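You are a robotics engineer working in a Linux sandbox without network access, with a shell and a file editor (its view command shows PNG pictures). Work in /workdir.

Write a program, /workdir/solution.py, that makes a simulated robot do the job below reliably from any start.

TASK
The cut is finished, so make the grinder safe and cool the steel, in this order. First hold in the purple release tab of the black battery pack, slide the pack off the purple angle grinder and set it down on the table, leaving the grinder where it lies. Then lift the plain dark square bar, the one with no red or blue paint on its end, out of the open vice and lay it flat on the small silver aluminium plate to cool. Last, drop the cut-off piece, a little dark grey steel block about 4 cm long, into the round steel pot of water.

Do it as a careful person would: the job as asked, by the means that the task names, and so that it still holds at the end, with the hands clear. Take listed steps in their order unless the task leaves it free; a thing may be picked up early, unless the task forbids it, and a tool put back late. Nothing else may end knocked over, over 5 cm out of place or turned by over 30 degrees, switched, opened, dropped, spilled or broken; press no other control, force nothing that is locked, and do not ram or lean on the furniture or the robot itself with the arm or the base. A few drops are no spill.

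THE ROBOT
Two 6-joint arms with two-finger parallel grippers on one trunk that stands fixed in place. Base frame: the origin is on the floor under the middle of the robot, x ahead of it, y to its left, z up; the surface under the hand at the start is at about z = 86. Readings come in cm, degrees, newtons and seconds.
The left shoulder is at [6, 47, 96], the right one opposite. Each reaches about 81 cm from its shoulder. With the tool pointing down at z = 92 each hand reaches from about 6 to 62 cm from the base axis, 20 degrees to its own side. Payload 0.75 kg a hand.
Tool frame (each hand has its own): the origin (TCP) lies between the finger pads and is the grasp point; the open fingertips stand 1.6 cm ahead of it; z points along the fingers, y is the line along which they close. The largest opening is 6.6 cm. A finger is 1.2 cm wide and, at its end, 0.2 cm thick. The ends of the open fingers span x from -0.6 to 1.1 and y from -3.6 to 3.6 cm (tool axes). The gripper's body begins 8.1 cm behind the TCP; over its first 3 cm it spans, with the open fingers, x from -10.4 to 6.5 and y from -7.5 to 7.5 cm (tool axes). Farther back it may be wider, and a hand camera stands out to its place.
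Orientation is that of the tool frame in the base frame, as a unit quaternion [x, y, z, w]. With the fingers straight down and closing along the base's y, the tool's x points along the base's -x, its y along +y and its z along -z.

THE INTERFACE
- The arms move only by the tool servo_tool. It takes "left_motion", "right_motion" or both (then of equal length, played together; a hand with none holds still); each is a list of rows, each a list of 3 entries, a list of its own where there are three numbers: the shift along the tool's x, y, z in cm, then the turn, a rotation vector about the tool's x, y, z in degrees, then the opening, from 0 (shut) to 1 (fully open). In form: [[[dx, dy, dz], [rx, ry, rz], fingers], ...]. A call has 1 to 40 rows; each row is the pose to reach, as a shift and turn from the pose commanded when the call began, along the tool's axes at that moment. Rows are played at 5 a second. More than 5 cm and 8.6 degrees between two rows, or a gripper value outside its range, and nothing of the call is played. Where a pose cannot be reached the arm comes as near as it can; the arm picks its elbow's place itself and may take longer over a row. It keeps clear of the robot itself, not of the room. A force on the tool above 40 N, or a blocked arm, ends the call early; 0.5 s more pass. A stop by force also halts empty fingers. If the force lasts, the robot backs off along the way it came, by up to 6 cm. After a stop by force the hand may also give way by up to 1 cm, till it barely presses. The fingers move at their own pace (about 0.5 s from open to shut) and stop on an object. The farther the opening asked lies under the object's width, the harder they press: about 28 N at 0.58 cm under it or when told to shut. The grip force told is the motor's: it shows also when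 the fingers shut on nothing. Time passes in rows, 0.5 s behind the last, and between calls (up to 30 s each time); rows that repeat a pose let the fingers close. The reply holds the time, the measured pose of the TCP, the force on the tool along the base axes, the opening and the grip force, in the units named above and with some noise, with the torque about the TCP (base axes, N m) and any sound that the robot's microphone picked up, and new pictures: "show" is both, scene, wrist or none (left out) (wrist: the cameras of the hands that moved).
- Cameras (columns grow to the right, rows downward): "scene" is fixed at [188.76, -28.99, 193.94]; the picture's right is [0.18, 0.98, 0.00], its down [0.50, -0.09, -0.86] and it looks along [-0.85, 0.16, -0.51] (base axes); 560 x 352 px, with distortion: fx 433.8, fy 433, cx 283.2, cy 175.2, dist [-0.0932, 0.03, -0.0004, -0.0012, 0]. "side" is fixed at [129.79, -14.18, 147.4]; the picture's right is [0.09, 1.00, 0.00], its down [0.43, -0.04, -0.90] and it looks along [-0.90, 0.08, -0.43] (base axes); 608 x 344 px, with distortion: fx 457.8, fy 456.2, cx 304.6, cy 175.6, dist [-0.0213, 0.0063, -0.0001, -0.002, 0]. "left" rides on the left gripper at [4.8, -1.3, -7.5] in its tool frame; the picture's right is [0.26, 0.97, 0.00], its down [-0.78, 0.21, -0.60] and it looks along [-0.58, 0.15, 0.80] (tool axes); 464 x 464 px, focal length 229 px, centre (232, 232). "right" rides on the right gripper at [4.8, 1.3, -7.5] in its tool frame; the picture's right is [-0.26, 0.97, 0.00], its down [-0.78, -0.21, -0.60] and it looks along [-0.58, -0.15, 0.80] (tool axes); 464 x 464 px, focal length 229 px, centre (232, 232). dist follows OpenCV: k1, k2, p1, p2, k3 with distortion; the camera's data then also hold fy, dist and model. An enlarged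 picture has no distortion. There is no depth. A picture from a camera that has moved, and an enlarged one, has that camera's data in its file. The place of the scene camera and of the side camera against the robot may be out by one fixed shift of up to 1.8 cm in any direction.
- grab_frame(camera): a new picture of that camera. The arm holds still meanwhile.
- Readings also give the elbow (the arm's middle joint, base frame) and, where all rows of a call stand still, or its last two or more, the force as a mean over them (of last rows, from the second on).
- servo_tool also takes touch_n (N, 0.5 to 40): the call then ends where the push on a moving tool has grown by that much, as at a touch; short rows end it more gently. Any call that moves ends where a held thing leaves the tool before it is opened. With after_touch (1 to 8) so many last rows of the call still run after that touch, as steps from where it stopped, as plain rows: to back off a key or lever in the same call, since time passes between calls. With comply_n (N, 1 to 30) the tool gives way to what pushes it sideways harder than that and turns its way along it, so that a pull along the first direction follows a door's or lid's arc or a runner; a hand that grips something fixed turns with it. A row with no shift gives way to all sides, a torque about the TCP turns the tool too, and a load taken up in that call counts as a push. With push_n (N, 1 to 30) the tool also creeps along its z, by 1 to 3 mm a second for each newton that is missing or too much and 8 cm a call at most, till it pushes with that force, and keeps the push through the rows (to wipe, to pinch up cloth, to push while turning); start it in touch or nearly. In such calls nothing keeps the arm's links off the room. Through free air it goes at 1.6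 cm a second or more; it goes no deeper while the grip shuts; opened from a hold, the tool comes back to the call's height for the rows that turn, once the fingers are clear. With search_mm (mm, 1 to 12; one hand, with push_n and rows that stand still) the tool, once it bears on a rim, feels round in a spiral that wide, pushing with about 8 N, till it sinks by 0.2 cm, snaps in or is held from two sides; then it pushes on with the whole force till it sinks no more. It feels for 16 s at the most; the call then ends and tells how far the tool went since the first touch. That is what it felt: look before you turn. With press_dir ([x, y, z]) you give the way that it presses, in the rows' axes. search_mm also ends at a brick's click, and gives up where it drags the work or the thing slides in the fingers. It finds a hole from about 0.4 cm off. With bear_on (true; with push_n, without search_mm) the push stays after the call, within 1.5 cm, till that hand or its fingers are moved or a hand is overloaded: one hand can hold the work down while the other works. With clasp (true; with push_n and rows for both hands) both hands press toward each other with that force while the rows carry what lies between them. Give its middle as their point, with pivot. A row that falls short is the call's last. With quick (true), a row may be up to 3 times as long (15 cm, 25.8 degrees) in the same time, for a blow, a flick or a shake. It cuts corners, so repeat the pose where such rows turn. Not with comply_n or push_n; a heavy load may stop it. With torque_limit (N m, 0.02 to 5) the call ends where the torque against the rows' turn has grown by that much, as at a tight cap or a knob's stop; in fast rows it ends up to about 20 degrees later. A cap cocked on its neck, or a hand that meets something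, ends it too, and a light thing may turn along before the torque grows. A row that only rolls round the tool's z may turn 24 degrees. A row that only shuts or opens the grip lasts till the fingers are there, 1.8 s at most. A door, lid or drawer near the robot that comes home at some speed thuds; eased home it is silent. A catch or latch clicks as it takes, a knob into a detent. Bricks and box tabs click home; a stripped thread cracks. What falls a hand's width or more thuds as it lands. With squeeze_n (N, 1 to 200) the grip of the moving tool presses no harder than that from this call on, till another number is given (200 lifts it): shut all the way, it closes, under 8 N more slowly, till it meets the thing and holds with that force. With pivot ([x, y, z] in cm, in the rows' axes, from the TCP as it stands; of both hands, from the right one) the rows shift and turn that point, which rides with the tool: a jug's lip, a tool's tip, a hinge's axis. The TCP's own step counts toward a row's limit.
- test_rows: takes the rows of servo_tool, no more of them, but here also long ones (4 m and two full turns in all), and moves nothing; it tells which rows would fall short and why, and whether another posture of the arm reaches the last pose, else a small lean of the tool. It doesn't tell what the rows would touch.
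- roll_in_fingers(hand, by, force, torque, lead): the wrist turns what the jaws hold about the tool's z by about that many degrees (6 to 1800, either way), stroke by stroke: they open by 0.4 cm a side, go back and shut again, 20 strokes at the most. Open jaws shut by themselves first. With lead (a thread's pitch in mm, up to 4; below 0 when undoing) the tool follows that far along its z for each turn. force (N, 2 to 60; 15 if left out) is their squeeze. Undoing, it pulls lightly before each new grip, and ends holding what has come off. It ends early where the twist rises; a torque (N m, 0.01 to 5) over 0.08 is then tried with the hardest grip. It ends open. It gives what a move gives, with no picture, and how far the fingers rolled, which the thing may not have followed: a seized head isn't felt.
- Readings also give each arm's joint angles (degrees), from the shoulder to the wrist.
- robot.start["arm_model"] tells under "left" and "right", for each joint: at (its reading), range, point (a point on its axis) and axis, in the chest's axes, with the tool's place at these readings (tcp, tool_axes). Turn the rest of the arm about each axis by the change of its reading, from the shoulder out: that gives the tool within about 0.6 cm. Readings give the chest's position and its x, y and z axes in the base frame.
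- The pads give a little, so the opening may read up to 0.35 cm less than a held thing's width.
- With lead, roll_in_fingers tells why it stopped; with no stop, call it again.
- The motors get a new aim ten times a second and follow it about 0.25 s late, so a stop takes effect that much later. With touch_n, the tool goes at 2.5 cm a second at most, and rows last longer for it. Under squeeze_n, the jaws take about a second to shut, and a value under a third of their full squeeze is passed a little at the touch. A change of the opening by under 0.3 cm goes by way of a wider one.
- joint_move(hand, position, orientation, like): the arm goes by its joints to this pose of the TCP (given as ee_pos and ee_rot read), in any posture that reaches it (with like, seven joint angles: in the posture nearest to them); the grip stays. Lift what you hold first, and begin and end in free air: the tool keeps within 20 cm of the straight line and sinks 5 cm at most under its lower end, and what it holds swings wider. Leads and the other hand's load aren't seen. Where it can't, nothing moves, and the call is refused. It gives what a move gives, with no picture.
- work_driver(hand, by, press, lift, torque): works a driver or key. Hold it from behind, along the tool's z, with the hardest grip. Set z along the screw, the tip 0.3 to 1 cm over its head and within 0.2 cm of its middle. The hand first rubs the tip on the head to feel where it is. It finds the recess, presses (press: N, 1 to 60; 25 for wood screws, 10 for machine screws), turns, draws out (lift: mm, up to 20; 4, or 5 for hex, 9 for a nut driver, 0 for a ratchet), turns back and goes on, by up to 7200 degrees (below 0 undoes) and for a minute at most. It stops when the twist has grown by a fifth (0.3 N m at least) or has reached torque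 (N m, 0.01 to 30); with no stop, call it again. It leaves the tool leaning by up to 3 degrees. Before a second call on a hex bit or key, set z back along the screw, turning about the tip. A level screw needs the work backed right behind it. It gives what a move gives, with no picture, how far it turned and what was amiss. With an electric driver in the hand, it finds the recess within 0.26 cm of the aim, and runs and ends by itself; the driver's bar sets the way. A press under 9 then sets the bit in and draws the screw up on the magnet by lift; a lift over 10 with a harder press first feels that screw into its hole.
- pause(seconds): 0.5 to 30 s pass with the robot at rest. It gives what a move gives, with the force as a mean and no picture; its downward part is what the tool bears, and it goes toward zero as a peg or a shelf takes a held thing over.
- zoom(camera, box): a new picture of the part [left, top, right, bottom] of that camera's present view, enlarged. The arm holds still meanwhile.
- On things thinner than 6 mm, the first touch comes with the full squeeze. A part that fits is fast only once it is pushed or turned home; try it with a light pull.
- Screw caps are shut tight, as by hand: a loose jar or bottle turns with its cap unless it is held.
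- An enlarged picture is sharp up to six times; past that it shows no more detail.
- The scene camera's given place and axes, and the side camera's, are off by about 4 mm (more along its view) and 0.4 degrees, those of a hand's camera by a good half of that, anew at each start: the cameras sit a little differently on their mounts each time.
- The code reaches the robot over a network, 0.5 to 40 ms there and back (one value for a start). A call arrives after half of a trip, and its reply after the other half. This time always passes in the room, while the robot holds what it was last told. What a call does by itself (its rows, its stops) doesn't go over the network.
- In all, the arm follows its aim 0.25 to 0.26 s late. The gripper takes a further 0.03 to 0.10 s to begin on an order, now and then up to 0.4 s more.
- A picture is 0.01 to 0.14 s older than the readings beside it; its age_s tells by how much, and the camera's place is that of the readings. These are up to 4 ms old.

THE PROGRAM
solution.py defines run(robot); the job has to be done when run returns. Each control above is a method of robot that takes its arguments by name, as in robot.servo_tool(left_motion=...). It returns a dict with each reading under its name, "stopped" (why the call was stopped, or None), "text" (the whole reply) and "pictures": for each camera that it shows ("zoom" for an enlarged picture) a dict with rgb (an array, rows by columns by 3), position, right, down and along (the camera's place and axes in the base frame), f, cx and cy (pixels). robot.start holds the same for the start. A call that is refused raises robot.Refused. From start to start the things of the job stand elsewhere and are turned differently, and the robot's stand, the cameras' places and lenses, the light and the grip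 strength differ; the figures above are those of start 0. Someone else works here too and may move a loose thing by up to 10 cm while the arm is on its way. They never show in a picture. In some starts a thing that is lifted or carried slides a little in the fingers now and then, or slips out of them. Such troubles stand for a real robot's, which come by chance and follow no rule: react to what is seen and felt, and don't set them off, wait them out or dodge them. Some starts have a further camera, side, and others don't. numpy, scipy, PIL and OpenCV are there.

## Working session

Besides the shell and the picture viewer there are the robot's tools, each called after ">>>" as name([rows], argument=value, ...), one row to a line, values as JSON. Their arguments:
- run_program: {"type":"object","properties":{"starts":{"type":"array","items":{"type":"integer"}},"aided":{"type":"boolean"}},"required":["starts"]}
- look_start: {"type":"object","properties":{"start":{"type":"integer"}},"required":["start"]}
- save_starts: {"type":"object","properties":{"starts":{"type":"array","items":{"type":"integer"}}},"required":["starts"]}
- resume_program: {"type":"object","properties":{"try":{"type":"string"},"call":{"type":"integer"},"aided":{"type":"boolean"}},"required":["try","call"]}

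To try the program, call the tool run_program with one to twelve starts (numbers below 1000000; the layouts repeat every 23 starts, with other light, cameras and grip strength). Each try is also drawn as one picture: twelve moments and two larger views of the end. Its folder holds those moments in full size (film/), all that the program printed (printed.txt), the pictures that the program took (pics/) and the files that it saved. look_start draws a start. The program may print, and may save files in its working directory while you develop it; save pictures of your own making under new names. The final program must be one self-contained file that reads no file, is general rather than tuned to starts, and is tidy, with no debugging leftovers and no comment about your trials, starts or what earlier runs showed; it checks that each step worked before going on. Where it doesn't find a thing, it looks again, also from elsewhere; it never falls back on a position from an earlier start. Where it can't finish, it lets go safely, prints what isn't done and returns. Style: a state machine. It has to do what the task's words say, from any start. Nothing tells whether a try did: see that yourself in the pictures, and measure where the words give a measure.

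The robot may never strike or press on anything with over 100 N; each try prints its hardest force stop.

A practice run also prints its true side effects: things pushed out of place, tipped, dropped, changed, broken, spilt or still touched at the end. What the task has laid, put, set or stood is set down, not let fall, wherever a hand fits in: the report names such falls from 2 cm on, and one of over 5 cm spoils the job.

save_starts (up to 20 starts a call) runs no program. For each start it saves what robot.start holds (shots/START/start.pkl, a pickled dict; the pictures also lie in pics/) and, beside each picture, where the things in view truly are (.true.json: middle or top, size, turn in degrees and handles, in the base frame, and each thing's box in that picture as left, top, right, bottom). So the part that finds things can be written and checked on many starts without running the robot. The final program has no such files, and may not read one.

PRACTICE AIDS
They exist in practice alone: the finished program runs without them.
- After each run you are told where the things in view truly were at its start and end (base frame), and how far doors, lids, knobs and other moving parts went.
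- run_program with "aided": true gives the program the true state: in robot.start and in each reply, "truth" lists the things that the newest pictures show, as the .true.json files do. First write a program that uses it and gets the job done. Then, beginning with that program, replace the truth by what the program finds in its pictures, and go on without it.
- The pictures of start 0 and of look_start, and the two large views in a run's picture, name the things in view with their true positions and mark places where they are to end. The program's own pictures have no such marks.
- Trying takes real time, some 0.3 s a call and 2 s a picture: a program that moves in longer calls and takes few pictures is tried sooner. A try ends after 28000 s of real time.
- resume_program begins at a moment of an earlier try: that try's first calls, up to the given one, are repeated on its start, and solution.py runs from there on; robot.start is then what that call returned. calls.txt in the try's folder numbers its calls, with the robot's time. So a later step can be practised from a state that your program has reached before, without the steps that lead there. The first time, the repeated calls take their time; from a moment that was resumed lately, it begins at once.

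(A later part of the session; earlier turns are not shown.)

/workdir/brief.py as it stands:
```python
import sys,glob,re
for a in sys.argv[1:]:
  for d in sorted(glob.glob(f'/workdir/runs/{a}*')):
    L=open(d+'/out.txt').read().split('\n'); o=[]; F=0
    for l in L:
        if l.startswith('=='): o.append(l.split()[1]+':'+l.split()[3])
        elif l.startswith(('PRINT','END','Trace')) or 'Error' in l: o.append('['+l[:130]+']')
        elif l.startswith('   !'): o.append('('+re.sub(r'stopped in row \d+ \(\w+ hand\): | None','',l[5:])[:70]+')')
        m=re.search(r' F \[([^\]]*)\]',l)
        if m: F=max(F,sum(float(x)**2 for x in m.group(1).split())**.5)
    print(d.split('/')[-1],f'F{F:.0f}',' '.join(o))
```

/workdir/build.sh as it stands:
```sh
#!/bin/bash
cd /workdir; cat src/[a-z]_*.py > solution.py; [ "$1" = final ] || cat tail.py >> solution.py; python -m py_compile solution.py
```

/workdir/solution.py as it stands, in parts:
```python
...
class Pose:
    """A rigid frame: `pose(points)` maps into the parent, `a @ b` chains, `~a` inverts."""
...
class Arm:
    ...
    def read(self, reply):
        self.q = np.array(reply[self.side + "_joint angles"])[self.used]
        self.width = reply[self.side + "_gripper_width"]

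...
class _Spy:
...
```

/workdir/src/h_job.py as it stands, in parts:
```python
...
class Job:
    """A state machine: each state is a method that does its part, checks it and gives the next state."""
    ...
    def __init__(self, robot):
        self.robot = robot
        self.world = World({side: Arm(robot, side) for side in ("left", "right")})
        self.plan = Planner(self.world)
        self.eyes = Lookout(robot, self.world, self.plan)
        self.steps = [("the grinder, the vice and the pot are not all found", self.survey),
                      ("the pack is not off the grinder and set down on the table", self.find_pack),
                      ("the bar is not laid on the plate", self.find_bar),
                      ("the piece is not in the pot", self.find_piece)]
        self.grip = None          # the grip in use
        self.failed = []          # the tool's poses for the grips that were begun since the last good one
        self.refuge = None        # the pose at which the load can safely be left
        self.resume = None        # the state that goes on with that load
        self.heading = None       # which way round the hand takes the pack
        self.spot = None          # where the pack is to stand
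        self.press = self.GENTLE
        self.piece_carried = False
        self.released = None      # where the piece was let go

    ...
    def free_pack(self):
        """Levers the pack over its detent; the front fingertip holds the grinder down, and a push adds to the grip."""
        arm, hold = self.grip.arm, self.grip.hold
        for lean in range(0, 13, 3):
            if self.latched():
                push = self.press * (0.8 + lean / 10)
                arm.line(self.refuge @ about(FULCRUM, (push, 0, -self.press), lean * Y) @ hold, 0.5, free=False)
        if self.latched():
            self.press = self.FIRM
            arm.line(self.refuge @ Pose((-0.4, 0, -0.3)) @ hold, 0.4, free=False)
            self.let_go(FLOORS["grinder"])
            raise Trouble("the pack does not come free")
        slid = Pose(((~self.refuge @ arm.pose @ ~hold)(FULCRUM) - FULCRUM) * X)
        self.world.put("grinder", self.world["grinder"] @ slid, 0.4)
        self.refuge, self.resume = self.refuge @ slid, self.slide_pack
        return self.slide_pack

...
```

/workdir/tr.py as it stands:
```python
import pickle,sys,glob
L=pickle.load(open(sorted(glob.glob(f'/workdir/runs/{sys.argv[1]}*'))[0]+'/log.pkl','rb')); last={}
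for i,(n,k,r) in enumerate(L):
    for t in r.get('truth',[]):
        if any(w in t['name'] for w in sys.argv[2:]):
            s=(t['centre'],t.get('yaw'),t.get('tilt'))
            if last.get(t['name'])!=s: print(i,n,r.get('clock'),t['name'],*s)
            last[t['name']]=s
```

>>> run_program(starts=[220,2,16,15,57,44], aided=true)

```text
start 220: the program ran to its end; ended at 92 s after 49 calls; force stops 0; side effects: none; picture: runs/057_start220/film.png
truly, at the start (base frame, cm): angle grinder middle [52.4, -24.7, 90.8], turned 0.0 degrees; square steel bar middle [47.6, 2.5, 95.1], turned 90.0 degrees; aluminium coupon middle [58.5, 34.2, 86.2], turned 68.0 degrees; steel sample middle [36.0, 9.5, 86.6], turned 161.0 degrees; quench pot middle [33.0, 0.0, 92.5], turned 90.0 degrees; battery release tab middle [35.5, -20.5, 96.2], turned to -0.0 degrees (shut 0.0, open 14.0); battery pack middle [38.3, -20.5, 92.1], turned 0.0 degrees; vice jaw middle [54.0, 0.0, 92.5], slid to 3.0 (shut 0.0, open 3.2)
truly, at the end (base frame, cm): angle grinder middle [52.8, -24.6, 90.8], turned -1.0 degrees; square steel bar middle [47.6, 2.5, 95.1], turned 90.0 degrees; aluminium coupon middle [58.5, 34.2, 86.2], turned 68.0 degrees; steel sample middle [36.0, 9.5, 86.6], turned 161.0 degrees; quench pot middle [33.0, 0.0, 92.5], turned 90.0 degrees; battery release tab middle [32.8, -32.0, 95.3], turned to -0.0 degrees (shut 0.0, open 14.0); battery pack middle [35.6, -32.1, 91.2], turned 0.0 degrees; cut-off disc middle [65.9, -20.5, 94.3], turned to 0.0 degrees (shut 0.0, open 360.0); vice jaw middle [54.0, 0.0, 92.5], slid to 3.0 (shut 0.0, open 3.2); ear defenders middle [40.0, 70.0, 90.1], turned 90.0 degrees; vice screw handle middle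 [65.0, 0.0, 91.6], turned to 2700.0 degrees (shut 0.0, open 2880.0)
truly, parts that move: battery release tab turns from 0 (shut) to 14 (open) degrees: -0 at the start, -0 to 14 on the way, -0 at the end; vice jaw slides from 0 (shut) to 32 (open) mm: 30 at the start, 30 to 30 on the way, 30 at the end; grinder switch slides from 0 (shut) to 12 (open) mm: 0 at the start, 0 to 0 on the way, 0 at the end; cut-off disc turns from 0 (shut) to 360 (open) degrees: 0 at the start, 0 to 0 on the way, 0 at the end; vice screw handle turns from 0 (shut) to 2880 (open) degrees: 2700 at the start, 2700 to 2700 on the way, 2700 at the end
Not done: the bar is not laid on the plate
Not done: the piece is not in the pot

start 2: the program ran to its end; ended at 93 s after 46 calls; force stops 0; side effects: none; picture: runs/057_start2/film.png
truly, at the start (base frame, cm): angle grinder middle [52.4, -29.7, 90.8], turned 0.0 degrees; square steel bar middle [47.6, -2.5, 95.1], turned 90.0 degrees; aluminium coupon middle [42.8, 28.5, 86.2], turned -66.0 degrees; steel sample middle [39.0, 14.8, 86.6], turned 155.0 degrees; quench pot middle [33.0, -5.0, 92.5], turned 90.0 degrees; battery release tab middle [35.5, -25.5, 96.2], turned to -0.0 degrees (shut 0.0, open 14.0); battery pack middle [38.3, -25.5, 92.1], turned 0.0 degrees; vice jaw middle [54.0, -5.0, 92.5], slid to 3.0 (shut 0.0, open 3.2)
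truly, at the end (base frame, cm): angle grinder middle [53.0, -29.5, 90.8], turned -1.0 degrees; square steel bar middle [47.6, -2.5, 95.1], turned 90.0 degrees; aluminium coupon middle [42.8, 28.5, 86.2], turned -66.0 degrees; steel sample middle [39.0, 14.8, 86.6], turned 155.0 degrees; quench pot middle [33.0, -5.0, 92.5], turned 90.0 degrees; battery release tab middle [36.6, -38.4, 95.3], turned to -0.0 degrees (shut 0.0, open 14.0); battery pack middle [39.4, -38.3, 91.2], turned 1.0 degrees; grinder switch middle [55.2, -28.8, 89.6], slid to 0.0 (shut 0.0, open 1.2); cut-off disc middle [66.1, -25.5, 94.3], turned to -0.0 degrees (shut 0.0, open 360.0); ear defenders middle [40.0, 65.0, 90.1], turned 90.0 degrees; vice jaw middle [54.0, -5.0, 92.5], slid to 3.0 (shut 0.0, open 3.2); vice screw handle middle [65.0, -5.0, 91.6], turned to 2700.0 degrees (shut 0.0, open 2880.0)
truly, parts that move: battery release tab turns from 0 (shut) to 14 (open) degrees: -0 at the start, -0 to 14 on the way, -0 at the end; vice jaw slides from 0 (shut) to 32 (open) mm: 30 at the start, 30 to 30 on the way, 30 at the end; grinder switch slides from 0 (shut) to 12 (open) mm: 0 at the start, 0 to 0 on the way, 0 at the end; cut-off disc turns from 0 (shut) to 360 (open) degrees: 0 at the start, 0 to 0 on the way, -0 at the end; vice screw handle turns from 0 (shut) to 2880 (open) degrees: 2700 at the start, 2700 to 2700 on the way, 2700 at the end
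Not done: the bar is not laid on the plate
Not done: the piece is not in the pot

start 16: the program ran to its end; ended at 83 s after 42 calls; force stops 0; side effects: none; picture: runs/057_start16/film.png
truly, at the start (base frame, cm): angle grinder middle [52.4, -19.7, 90.8], turned 0.0 degrees; square steel bar middle [47.6, 7.5, 95.1], turned 90.0 degrees; aluminium coupon middle [45.1, 37.1, 86.2], turned -103.0 degrees; steel sample middle [29.2, 22.2, 86.6], turned -120.0 degrees; quench pot middle [33.0, 5.0, 92.5], turned 90.0 degrees; battery release tab middle [35.5, -15.5, 96.2], turned to -0.0 degrees (shut 0.0, open 14.0); battery pack middle [38.3, -15.5, 92.1], turned 0.0 degrees; vice jaw middle [54.0, 5.0, 92.5], slid to 3.0 (shut 0.0, open 3.2); grinder switch middle [54.6, -18.9, 89.6], slid to 0.0 (shut 0.0, open 1.2); cut-off disc middle [65.4, -15.5, 94.3], turned to 0.0 degrees (shut 0.0, open 360.0)
truly, at the end (base frame, cm): angle grinder middle [52.8, -19.6, 90.8], turned 0.0 degrees; square steel bar middle [47.6, 7.5, 95.1], turned 90.0 degrees; aluminium coupon middle [45.1, 37.1, 86.2], turned -103.0 degrees; steel sample middle [29.2, 22.2, 86.6], turned -120.0 degrees; quench pot middle [33.0, 5.0, 92.5], turned 90.0 degrees; battery release tab middle [34.0, -27.1, 95.3], turned to -0.0 degrees (shut 0.0, open 14.0); battery pack middle [36.8, -27.1, 91.2], turned 1.0 degrees; cut-off disc middle [65.8, -15.5, 94.3], turned to -0.0 degrees (shut 0.0, open 360.0); vice jaw middle [54.0, 5.0, 92.5], slid to 3.0 (shut 0.0, open 3.2); ear defenders middle [40.0, 75.0, 90.1], turned 90.0 degrees; vice screw handle middle [65.0, 5.0, 91.6], turned to 2700.0 degrees (shut 0.0, open 2880.0)
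truly, parts that move: battery release tab turns from 0 (shut) to 14 (open) degrees: -0 at the start, -0 to 14 on the way, -0 at the end; vice jaw slides from 0 (shut) to 32 (open) mm: 30 at the start, 30 to 30 on the way, 30 at the end; grinder switch slides from 0 (shut) to 12 (open) mm: 0 at the start, 0 to 0 on the way, 0 at the end; cut-off disc turns from 0 (shut) to 360 (open) degrees: 0 at the start, 0 to 0 on the way, -0 at the end; vice screw handle turns from 0 (shut) to 2880 (open) degrees: 2700 at the start, 2700 to 2700 on the way, 2700 at the end
Not done: the bar is not laid on the plate
Not done: the piece is not in the pot

start 15: the program ran to its end; ended at 122 s after 68 calls; force stops 0; side effects: none; picture: runs/057_start15/film.png
truly, at the start (base frame, cm): angle grinder middle [52.4, -24.7, 90.8], turned 0.0 degrees; square steel bar middle [47.6, 2.5, 95.1], turned 90.0 degrees; aluminium coupon middle [60.9, 27.0, 86.2], turned 179.0 degrees; steel sample middle [43.8, 17.7, 86.6], turned -163.0 degrees; quench pot middle [33.0, 0.0, 92.5], turned 90.0 degrees; battery release tab middle [35.5, -20.5, 96.2], turned to -0.0 degrees (shut 0.0, open 14.0); battery pack middle [38.3, -20.5, 92.1], turned 0.0 degrees; vice jaw middle [54.0, 0.0, 92.5], slid to 3.0 (shut 0.0, open 3.2)
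truly, at the end (base frame, cm): angle grinder middle [54.1, -24.3, 90.8], turned 0.0 degrees; square steel bar middle [47.6, 2.5, 95.1], turned 90.0 degrees; aluminium coupon middle [60.9, 27.0, 86.2], turned 179.0 degrees; steel sample middle [43.8, 17.7, 86.6], turned -163.0 degrees; quench pot middle [33.0, 0.0, 92.5], turned 90.0 degrees; battery release tab middle [33.6, -31.9, 95.3], turned to -0.0 degrees (shut 0.0, open 14.0); battery pack middle [36.4, -31.9, 91.2], turned 1.0 degrees; cut-off disc middle [67.1, -20.1, 94.3], turned to -0.0 degrees (shut 0.0, open 360.0); vice jaw middle [54.0, 0.0, 92.5], slid to 3.0 (shut 0.0, open 3.2); ear defenders middle [40.0, 70.0, 90.1], turned 90.0 degrees; vice screw handle middle [65.0, 0.0, 91.6], turned to 2700.0 degrees (shut 0.0, open 2880.0)
truly, parts that move: battery release tab turns from 0 (shut) to 14 (open) degrees: -0 at the start, -0 to 14 on the way, -0 at the end; vice jaw slides from 0 (shut) to 32 (open) mm: 30 at the start, 30 to 30 on the way, 30 at the end; cut-off disc turns from 0 (shut) to 360 (open) degrees: 0 at the start, 0 to 0 on the way, -0 at the end; vice screw handle turns from 0 (shut) to 2880 (open) degrees: 2700 at the start, 2700 to 2700 on the way, 2700 at the end; grinder switch slides from 0 (shut) to 12 (open) mm: 0 at the start, 0 to 0 on the way, 0 at the end
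free_pack: the pack does not come free
Not done: the bar is not laid on the plate
Not done: the piece is not in the pot

start 57: the program ran to its end; ended at 85 s after 48 calls; force stops 0; side effects: none; picture: runs/057_start57/film.png
truly, at the start (base frame, cm): angle grinder middle [52.4, -24.7, 90.8], turned 0.0 degrees; square steel bar middle [47.6, 2.5, 95.1], turned 90.0 degrees; aluminium coupon middle [52.6, 30.9, 86.2], turned 92.0 degrees; steel sample middle [43.9, 9.5, 86.6], turned -50.0 degrees; quench pot middle [33.0, 0.0, 92.5], turned 90.0 degrees; battery release tab middle [35.5, -20.5, 96.2], turned to -0.0 degrees (shut 0.0, open 14.0); battery pack middle [38.3, -20.5, 92.1], turned 0.0 degrees; vice jaw middle [54.0, 0.0, 92.5], slid to 3.0 (shut 0.0, open 3.2); ear defenders middle [40.0, 70.0, 90.1], turned 90.0 degrees
truly, at the end (base frame, cm): angle grinder middle [52.8, -24.6, 90.8], turned 0.0 degrees; square steel bar middle [47.6, 2.5, 95.1], turned 90.0 degrees; aluminium coupon middle [52.6, 30.9, 86.2], turned 92.0 degrees; steel sample middle [43.9, 9.5, 86.6], turned -50.0 degrees; quench pot middle [33.0, 0.0, 92.5], turned 90.0 degrees; battery release tab middle [33.6, -31.4, 95.3], turned to -0.0 degrees (shut 0.0, open 14.0); battery pack middle [36.4, -31.4, 91.2], turned 0.0 degrees; cut-off disc middle [65.9, -20.4, 94.3], turned to 0.0 degrees (shut 0.0, open 360.0); vice jaw middle [54.0, 0.0, 92.5], slid to 3.0 (shut 0.0, open 3.2); ear defenders middle [40.0, 70.0, 90.1], turned 90.0 degrees; vice screw handle middle [65.0, 0.0, 91.6], turned to 2700.0 degrees (shut 0.0, open 2880.0)
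truly, parts that move: battery release tab turns from 0 (shut) to 14 (open) degrees: -0 at the start, -0 to 14 on the way, -0 at the end; vice jaw slides from 0 (shut) to 32 (open) mm: 30 at the start, 30 to 30 on the way, 30 at the end; grinder switch slides from 0 (shut) to 12 (open) mm: 0 at the start, 0 to 0 on the way, 0 at the end; cut-off disc turns from 0 (shut) to 360 (open) degrees: 0 at the start, 0 to 0 on the way, 0 at the end; vice screw handle turns from 0 (shut) to 2880 (open) degrees: 2700 at the start, 2700 to 2700 on the way, 2700 at the end
Not done: the bar is not laid on the plate
Not done: the piece is not in the pot

start 44: the program ran to its end; ended at 86 s after 46 calls; force stops 0; side effects: none; picture: runs/057_start44/film.png
truly, at the start (base frame, cm): angle grinder middle [52.4, -34.7, 90.8], turned 0.0 degrees; square steel bar middle [47.6, -7.5, 95.1], turned 90.0 degrees; aluminium coupon middle [55.7, 25.1, 86.2], turned -6.0 degrees; steel sample middle [33.0, 0.0, 86.6], turned 162.0 degrees; quench pot middle [33.0, -10.0, 92.5], turned 90.0 degrees; battery release tab middle [35.5, -30.5, 96.2], turned to -0.0 degrees (shut 0.0, open 14.0); battery pack middle [38.3, -30.5, 92.1], turned 0.0 degrees; ear defenders middle [40.0, 60.0, 90.1], turned 90.0 degrees; vice jaw middle [54.0, -10.0, 92.5], slid to 3.0 (shut 0.0, open 3.2)
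truly, at the end (base frame, cm): angle grinder middle [52.8, -34.6, 90.8], turned 0.0 degrees; square steel bar middle [47.6, -7.5, 95.1], turned 90.0 degrees; aluminium coupon middle [55.7, 25.1, 86.2], turned -6.0 degrees; steel sample middle [33.0, 0.0, 86.6], turned 162.0 degrees; quench pot middle [33.0, -10.0, 92.5], turned 90.0 degrees; battery release tab middle [35.0, -41.8, 95.3], turned to -0.0 degrees (shut 0.0, open 14.0); battery pack middle [37.8, -41.8, 91.2], turned 0.0 degrees; cut-off disc middle [65.9, -30.5, 94.3], turned to -0.0 degrees (shut 0.0, open 360.0); ear defenders middle [40.0, 60.0, 90.1], turned 90.0 degrees; vice jaw middle [54.0, -10.0, 92.5], slid to 3.0 (shut 0.0, open 3.2); vice screw handle middle [65.0, -10.0, 91.6], turned to 2700.0 degrees (shut 0.0, open 2880.0)
truly, parts that move: battery release tab turns from 0 (shut) to 14 (open) degrees: -0 at the start, -0 to 14 on the way, -0 at the end; vice jaw slides from 0 (shut) to 32 (open) mm: 30 at the start, 30 to 30 on the way, 30 at the end; cut-off disc turns from 0 (shut) to 360 (open) degrees: 0 at the start, 0 to 0 on the way, -0 at the end; vice screw handle turns from 0 (shut) to 2880 (open) degrees: 2700 at the start, 2700 to 2700 on the way, 2700 at the end; grinder switch slides from 0 (shut) to 12 (open) mm: 0 at the start, 0 to 0 on the way, 0 at the end
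Not done: the bar is not laid on the plate
Not done: the piece is not in the pot
```

```bash
cd /workdir && python brief.py 057; for s in 15 220; do echo "#### $s"; awk '/== free_pack/{p=1} /== (set_pack|find_bar|find_pack)/{p=0} p' runs/057_start$s/out.txt | grep -v "firm\|view" | cut -c1-150 | head -50; done; python tr.py 057_start15 "battery pack" | head -30
```

```text
057_start15 F30 survey:0 find_pack:4 plan_pack:6 grip_pack:16 (26 click) free_pack:26 [PRINT free_pack: the pack does not come free] recover:34 find_pack:36 check_pack:36 plan_pack:38 grip_pack:38 (47 click) free_pack:47 (50 pop) slide_pack:50 set_pack:56 check_pack:66 [PRINT Not done: the bar is not laid on the plate] [PRINT Not done: the piece is not in the pot] [END t 197]
057_start16 F27 survey:0 find_pack:4 plan_pack:6 grip_pack:12 (21 click) free_pack:21 (24 pop) slide_pack:24 set_pack:30 check_pack:40 [PRINT Not done: the bar is not laid on the plate] [PRINT Not done: the piece is not in the pot] [END t 140]
057_start2 F24 survey:0 find_pack:4 plan_pack:6 grip_pack:16 (26 click) free_pack:26 (29 pop) slide_pack:29 set_pack:35 check_pack:44 [PRINT Not done: the bar is not laid on the plate] [PRINT Not done: the piece is not in the pot] [END t 164]
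057_start220 F26 survey:0 find_pack:4 plan_pack:6 grip_pack:17 (28 click) free_pack:28 (31 pop) slide_pack:31 set_pack:37 check_pack:47 [PRINT Not done: the bar is not laid on the plate] [PRINT Not done: the piece is not in the pot] [END t 151]
057_start44 F25 survey:0 find_pack:4 plan_pack:6 grip_pack:15 (25 click) free_pack:25 (28 pop) slide_pack:28 set_pack:34 check_pack:44 [PRINT Not done: the bar is not laid on the plate] [PRINT Not done: the piece is not in the pot] [END t 160]
057_start57 F24 survey:0 find_pack:4 plan_pack:6 grip_pack:15 (27 click) free_pack:27 (29 pop) slide_pack:29 set_pack:35 check_pack:46 [PRINT Not done: the bar is not laid on the plate] [PRINT Not done: the piece is not in the pot] [END t 160]
#### 15
== free_pack call 26 t 103
      line 27 [ 38.02 -20.65  95.94] err [-0.16  0.16  0.62] [ 0.18 -0.53 -0.06] F [-21.  -11.6   4.4] w 5.44
      line 28 [ 38.35 -20.65  96.08] err [-0.2   0.17  0.66] [ 0.55 -0.33  0.1 ] F [-19.4  -8.2   2.6] w 5.46
      line 29 [ 38.68 -20.65  96.21] err [-0.22  0.33  0.67] [ 0.31 -0.53  0.07] F [-23.9 -10.1   3.5] w 5.60
      line 30 [ 39.03 -20.65  96.34] err [-0.14  0.41  0.69] [ 0.02 -0.71  0.09] F [-23.7  -8.3   1.8] w 5.73
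      line 31 [ 39.38 -20.65  96.45] err [-0.4   0.43  0.7 ] [ 0.18 -0.52  0.18] F [-23.5  -9.3   4.1] w 5.73
      line 32 [ 37.06 -20.65  96.34] err [ 0.85 -0.2   0.74] [ 0.9  -1.83  0.62] F [23.1 13.3  9.1] w 5.39
      grip 6.60 6.58
   let go
PRINT free_pack: the pack does not come free
== recover call 34 t 125
      grip 6.60 6.58
   let go
== free_pack call 47 t 149
      line 48 [ 38.95 -20.78  95.18] err [-0.27  0.21  1.35] [ 0.65 -1.07 -0.19] F [-24.7 -12.3  10.8] w 5.42
      line 49 [ 39.52 -20.77  95.31] err [-0.3   0.34  1.33] [ 0.6  -1.17 -0.29] F [-25.3 -10.8  10.7] w 5.49
   ! 50 None pop
      line 50 [ 40.1  -20.76  95.44] err [-0.52  0.43  1.4 ] [ 1.01 -0.73  0.06] F [-24.1 -10.4  11.5] w 5.49
== slide_pack call 50 t 155
      line 51 [ 39.58 -20.33  98.65] err [ 0.04 -0.15 -0.45] [-0.53  0.4  -0.03] F [ -3.1  -1.3 -14.5] w 5.43
      line 52 [ 39.37 -20.77  99.68] err [-0.03  0.15 -0.86] [-0.29  0.77  0.05] F [16.4 12.8 -4.9] w 5.45
   held [('battery ', [40.0, -20.3, 94.1], 1)]
      line 56 [ 39.37 -20.77 106.18] err [ 0.07 -0.26  0.32] [-0.1  -0.67  0.13] F [ -5.8  -3.2 -15.2] w 5.45
#### 220
== free_pack call 28 t 110
      line 29 [ 38.8  -20.29  96.12] err [-0.21  0.09  0.62] [ 0.1  -0.1  -0.21] F [-21.9 -13.8   4.5] w 5.43
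      line 30 [ 39.14 -20.29  96.26] err [-0.31  0.23  0.66] [ 0.31 -0.54 -0.35] F [-22.1 -12.3   3. ] w 5.51
   ! 31 None pop
      line 31 [ 39.48 -20.29  96.39] err [-0.28  0.35  0.72] [ 0.44 -0.29 -0.21] F [-21.   -9.6   5.1] w 5.52
== slide_pack call 31 t 116
      line 32 [ 39.21 -19.94  98.91] err [-0.03 -0.08 -0.61] [-0.33  0.64  0.01] F [ -4.3  -1.5 -14.3] w 5.51
      line 33 [ 38.95 -20.29  99.82] err [ 0.04  0.13 -0.21] [-0.34  0.29  0.13] F [17.7 15.4 -1.9] w 5.43
   held [('battery ', [38.9, -20.4, 94.5], 1)]
      line 37 [ 38.95 -20.29 106.32] err [-0.13 -0.02  0.  ] [-0.09 -0.09 -0.24] F [-11.8 -10.  -15.9] w 5.43
0 start 0.0 battery pack [38.3, -20.5, 92.1] 0.0 0
27 servo_tool 55.6 battery pack [38.5, -20.4, 92.1] 0.0 0
28 servo_tool 57.2 battery pack [38.6, -20.2, 92.2] 0.0 1
29 servo_tool 58.7 battery pack [39.0, -20.1, 92.2] 0.0 0
30 servo_tool 60.2 battery pack [39.3, -20.0, 92.2] -1.0 0
32 servo_tool 65.1 battery pack [38.7, -20.6, 92.1] 1.0 0
48 servo_tool 91.0 battery pack [39.3, -20.3, 92.1] 0.0 0
49 servo_tool 92.5 battery pack [39.9, -20.1, 92.1] 0.0 0
50 servo_tool 94.1 battery pack [39.9, -20.1, 92.2] 1.0 3
51 servo_tool 96.2 battery pack [39.9, -20.2, 93.4] 1.0 5
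52 servo_tool 98.8 battery pack [40.0, -20.3, 94.1] 1.0 1
56 servo_tool 104.1 battery pack [40.1, -20.6, 101.8] 0.0 1
57 servo_tool 107.0 battery pack [36.6, -32.1, 101.9] 0.0 2
58 servo_tool 109.4 battery pack [36.7, -32.1, 94.6] 1.0 2
59 servo_tool 111.3 battery pack [36.5, -31.9, 92.0] 0.0 1
60 servo_tool 112.5 battery pack [36.4, -32.0, 91.3] 1.0 1
61 servo_tool 113.6 battery pack [36.4, -31.9, 91.3] 1.0 0
63 servo_tool 115.9 battery pack [36.5, -31.9, 91.3] 1.0 1
65 servo_tool 118.9 battery pack [36.4, -31.9, 91.2] 1.0 0
```

```bash
cd /workdir && sed -i 's/for lean in range(0, 13, 3):/for lean in (0, 3, 6, 9):/; s/Pose((-0.4, 0, -0.3)) @ hold/Pose((-0.9, 0, -0.3)) @ hold/' src/h_job.py && ./build.sh && cat >> solution.py <<'E'
def _stop(s): return None
_stop.__name__='find_bar'; Job.find_bar=_stop
_g=_Spy.__getattr__
def _weak(s,n):
    f=_g(s,n)
    return (lambda **k: f(squeeze_n=11 if s.start['left_ee_pos'][1]>46.9 and len(s.start['pictures'])>3 else 14,**k)) if n=='servo_tool' else f
_Spy.__getattr__=_weak
E
echo ok
```

```text
ok
```

>>> run_program(starts=[220,2,15], aided=true)

```text
start 220: the program ran to its end; ended at 359 s after 199 calls; force stops 0; side effects: none; picture: runs/058_start220/film.png
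truly, at the start (base frame, cm): angle grinder middle [52.4, -24.7, 90.8], turned 0.0 degrees; square steel bar middle [47.6, 2.5, 95.1], turned 90.0 degrees; aluminium coupon middle [58.5, 34.2, 86.2], turned 68.0 degrees; steel sample middle [36.0, 9.5, 86.6], turned 161.0 degrees; quench pot middle [33.0, 0.0, 92.5], turned 90.0 degrees; battery release tab middle [35.5, -20.5, 96.2], turned to -0.0 degrees (shut 0.0, open 14.0); battery pack middle [38.3, -20.5, 92.1], turned 0.0 degrees; vice jaw middle [54.0, 0.0, 92.5], slid to 3.0 (shut 0.0, open 3.2)
truly, at the end (base frame, cm): angle grinder middle [50.3, -27.3, 90.8], turned -1.0 degrees; square steel bar middle [47.6, 2.5, 95.1], turned 90.0 degrees; aluminium coupon middle [58.5, 34.2, 86.2], turned 68.0 degrees; steel sample middle [36.0, 9.5, 86.6], turned 161.0 degrees; quench pot middle [33.0, 0.0, 92.5], turned 90.0 degrees; battery release tab middle [33.4, -22.9, 96.2], turned to -0.0 degrees (shut 0.0, open 14.0); battery pack middle [36.2, -22.9, 92.1], turned -1.0 degrees; ear defenders middle [40.0, 70.0, 90.1], turned 90.0 degrees
truly, parts that move: battery release tab turns from 0 (shut) to 14 (open) degrees: -0 at the start, -0 to 14 on the way, -0 at the end; vice jaw slides from 0 (shut) to 32 (open) mm: 30 at the start, 30 to 30 on the way, 30 at the end; grinder switch slides from 0 (shut) to 12 (open) mm: 0 at the start, 0 to 0 on the way, 0 at the end; cut-off disc turns from 0 (shut) to 360 (open) degrees: 0 at the start, 0 to 0 on the way, -0 at the end; vice screw handle turns from 0 (shut) to 2880 (open) degrees: 2700 at the start, 2700 to 2700 on the way, 2700 at the end
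free_pack: the pack does not come free
free_pack: the pack does not come free
free_pack: the pack does not come free
free_pack: the pack does not come free
free_pack: the pack does not come free
free_pack: the pack does not come free
free_pack: the pack does not come free
free_pack: the pack does not come free
Not done: the pack is not off the grinder and set down on the table
Not done: the bar is not laid on the plate
Not done: the piece is not in the pot

start 2: the program ran to its end; ended at 208 s after 108 calls; force stops 0; side effects: none; picture: runs/058_start2/film.png
truly, at the start (base frame, cm): angle grinder middle [52.4, -29.7, 90.8], turned 0.0 degrees; square steel bar middle [47.6, -2.5, 95.1], turned 90.0 degrees; aluminium coupon middle [42.8, 28.5, 86.2], turned -66.0 degrees; steel sample middle [39.0, 14.8, 86.6], turned 155.0 degrees; quench pot middle [33.0, -5.0, 92.5], turned 90.0 degrees; battery release tab middle [35.5, -25.5, 96.2], turned to -0.0 degrees (shut 0.0, open 14.0); battery pack middle [38.3, -25.5, 92.1], turned 0.0 degrees; vice jaw middle [54.0, -5.0, 92.5], slid to 3.0 (shut 0.0, open 3.2)
truly, at the end (base frame, cm): angle grinder middle [53.2, -30.0, 90.8], turned 2.0 degrees; square steel bar middle [47.6, -2.5, 95.1], turned 90.0 degrees; aluminium coupon middle [42.8, 28.5, 86.2], turned -66.0 degrees; steel sample middle [39.0, 14.8, 86.6], turned 155.0 degrees; quench pot middle [33.0, -5.0, 92.5], turned 90.0 degrees; battery release tab middle [32.2, -37.9, 95.3], turned to -0.0 degrees (shut 0.0, open 14.0); battery pack middle [34.9, -37.8, 91.2], turned 3.0 degrees; cut-off disc middle [66.1, -25.5, 94.3], turned to -0.0 degrees (shut 0.0, open 360.0); ear defenders middle [40.0, 65.0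, 90.1], turned 90.0 degrees; vice jaw middle [54.0, -5.0, 92.5], slid to 3.0 (shut 0.0, open 3.2); vice screw handle middle [65.0, -5.0, 91.6], turned to 2700.0 degrees (shut 0.0, open 2880.0)
truly, parts that move: battery release tab turns from 0 (shut) to 14 (open) degrees: -0 at the start, -0 to 14 on the way, -0 at the end; vice jaw slides from 0 (shut) to 32 (open) mm: 30 at the start, 30 to 30 on the way, 30 at the end; grinder switch slides from 0 (shut) to 12 (open) mm: 0 at the start, 0 to 0 on the way, -0 at the end; cut-off disc turns from 0 (shut) to 360 (open) degrees: 0 at the start, 0 to 0 on the way, -0 at the end; vice screw handle turns from 0 (shut) to 2880 (open) degrees: 2700 at the start, 2700 to 2700 on the way, 2700 at the end
free_pack: the pack does not come free
free_pack: the pack does not come free
free_pack: the pack does not come free
Not done: the bar is not laid on the plate
Not done: the piece is not in the pot

start 15: the program ran to its end; ended at 342 s after 200 calls; force stops 0; side effects: none; picture: runs/058_start15/film.png
truly, at the start (base frame, cm): angle grinder middle [52.4, -24.7, 90.8], turned 0.0 degrees; square steel bar middle [47.6, 2.5, 95.1], turned 90.0 degrees; aluminium coupon middle [60.9, 27.0, 86.2], turned 179.0 degrees; steel sample middle [43.8, 17.7, 86.6], turned -163.0 degrees; quench pot middle [33.0, 0.0, 92.5], turned 90.0 degrees; battery release tab middle [35.5, -20.5, 96.2], turned to -0.0 degrees (shut 0.0, open 14.0); battery pack middle [38.3, -20.5, 92.1], turned 0.0 degrees; vice jaw middle [54.0, 0.0, 92.5], slid to 3.0 (shut 0.0, open 3.2)
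truly, at the end (base frame, cm): angle grinder middle [52.3, -25.8, 90.8], turned 4.0 degrees; square steel bar middle [47.6, 2.5, 95.1], turned 90.0 degrees; aluminium coupon middle [60.9, 27.0, 86.2], turned 179.0 degrees; steel sample middle [43.8, 17.7, 86.6], turned -163.0 degrees; quench pot middle [33.0, 0.0, 92.5], turned 90.0 degrees; battery release tab middle [31.8, -35.1, 95.3], turned to -0.0 degrees (shut 0.0, open 14.0); battery pack middle [34.6, -34.8, 91.2], turned 6.0 degrees; cut-off disc middle [65.0, -20.8, 94.3], turned to -0.0 degrees (shut 0.0, open 360.0); ear defenders middle [40.0, 70.0, 90.1], turned 90.0 degrees; vice jaw middle [54.0, 0.0, 92.5], slid to 3.0 (shut 0.0, open 3.2)
truly, parts that move: battery release tab turns from 0 (shut) to 14 (open) degrees: -0 at the start, -0 to 14 on the way, -0 at the end; vice jaw slides from 0 (shut) to 32 (open) mm: 30 at the start, 30 to 30 on the way, 30 at the end; cut-off disc turns from 0 (shut) to 360 (open) degrees: 0 at the start, 0 to 0 on the way, -0 at the end; vice screw handle turns from 0 (shut) to 2880 (open) degrees: 2700 at the start, 2700 to 2700 on the way, 2700 at the end; grinder switch slides from 0 (shut) to 12 (open) mm: 0 at the start, 0 to 0 on the way, 0 at the end
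free_pack: the pack does not come free
free_pack: the pack does not come free
free_pack: the pack does not come free
free_pack: the pack does not come free
free_pack: the pack does not come free
free_pack: the pack does not come free
free_pack: the pack does not come free
Not done: the bar is not laid on the plate
Not done: the piece is not in the pot
```

```bash
cd /workdir && python - <<'E'
def sub(f,a,b):
    s=open(f).read(); assert s.count(a)==1,(f,a,s.count(a)); open(f,'w').write(s.replace(a,b))
h='src/h_job.py'
sub(h,'Pose((-0.9, 0, -0.3)) @ hold, 0.4, free=False)','Pose((-0.7, 0, -0.3)) @ hold, 0.4, free=False)      # draws the grinder back')
sub(h,'''        self.press = self.GENTLE
''','''        self.press = self.GENTLE  # firm only once the pack has proved stiff, as that pushes the grinder farther
''')
E
./build.sh final && awk 'length>120' solution.py; python -m pyflakes solution.py 2>/dev/null; diff final_043.py solution.py; md5sum solution.py
```

```text
890a891
> BENT = 55.0       # with the elbow straighter than this, the joints' friction reads as a large force on the tool
966,967c967,968
<             rated = [(min(spare(q, top, [q], 0), 0), top) for top in tops if top is not None]
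<             return max(rated, key=itemgetter(0))
---
>             tops = [top for top in tops if top is not None and top[2] >= min(q[2], BENT)]
>             return max(((min(spare(q, top, [q], 0), 0), top) for top in tops), key=itemgetter(0))
1293a1295
>     GENTLE, FIRM = 0.7, 1.5       # how far past the grinder's foot the hand is told to go as it levers the pack
1309a1312
>         self.press = self.GENTLE  # firm only once the pack has proved stiff, as that pushes the grinder farther
1449c1452
<             grip = Grip(arm, on_pack(heading, -0.2, 8.05, 10), 5.5, WIDEST)
---
>             grip = Grip(arm, on_pack(heading, -0.2, 7.95, 8), 5.5, WIDEST)
1470a1474,1476
>         felt = raised(self.grip.hold, (~seat)(arm.pose.p)[2] - self.grip.hold.p[2])
>         self.grip = self.grip._replace(hold=felt)
>         arm.line(raised(seat @ felt, -min(self.press, 1)), 0.3, free=False)
1484,1490c1490,1502
<         levers = [about(FULCRUM, (push, 0, -0.55), lean * Y) for push in (0.7, 1.3) for lean in range(0, 13, 3)]
<         while self.latched():
<             if not levers:
<                 self.resume = None
<                 raise Trouble("the pack does not come free")
<             self.grip.arm.line(self.refuge @ levers.pop(0) @ self.grip.hold, 0.5, free=False)
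<         self.resume = self.slide_pack
---
>         arm, hold = self.grip.arm, self.grip.hold
>         for lean in (0, 3, 6, 9):
>             if self.latched():
>                 push = self.press * (0.8 + lean / 10)
>                 arm.line(self.refuge @ about(FULCRUM, (push, 0, -self.press), lean * Y) @ hold, 0.5, free=False)
>         if self.latched():
>             self.press = self.FIRM
>             arm.line(self.refuge @ Pose((-0.7, 0, -0.3)) @ hold, 0.4, free=False)      # draws the grinder back
>             self.let_go(FLOORS["grinder"])
>             raise Trouble("the pack does not come free")
>         slid = Pose(((~self.refuge @ arm.pose @ ~hold)(FULCRUM) - FULCRUM) * X)
>         self.world.put("grinder", self.world["grinder"] @ slid, 0.4)
>         self.refuge, self.resume = self.refuge @ slid, self.slide_pack
1493a1506
>         """Lifts first and leans back after, as that would latch the pack again while it is on its seat."""
1494a1508
>         arm.line(raised(arm.pose, 1.8), 0.3)
0571f554c7c846bfdc91ce1c979faeef  solution.py
```

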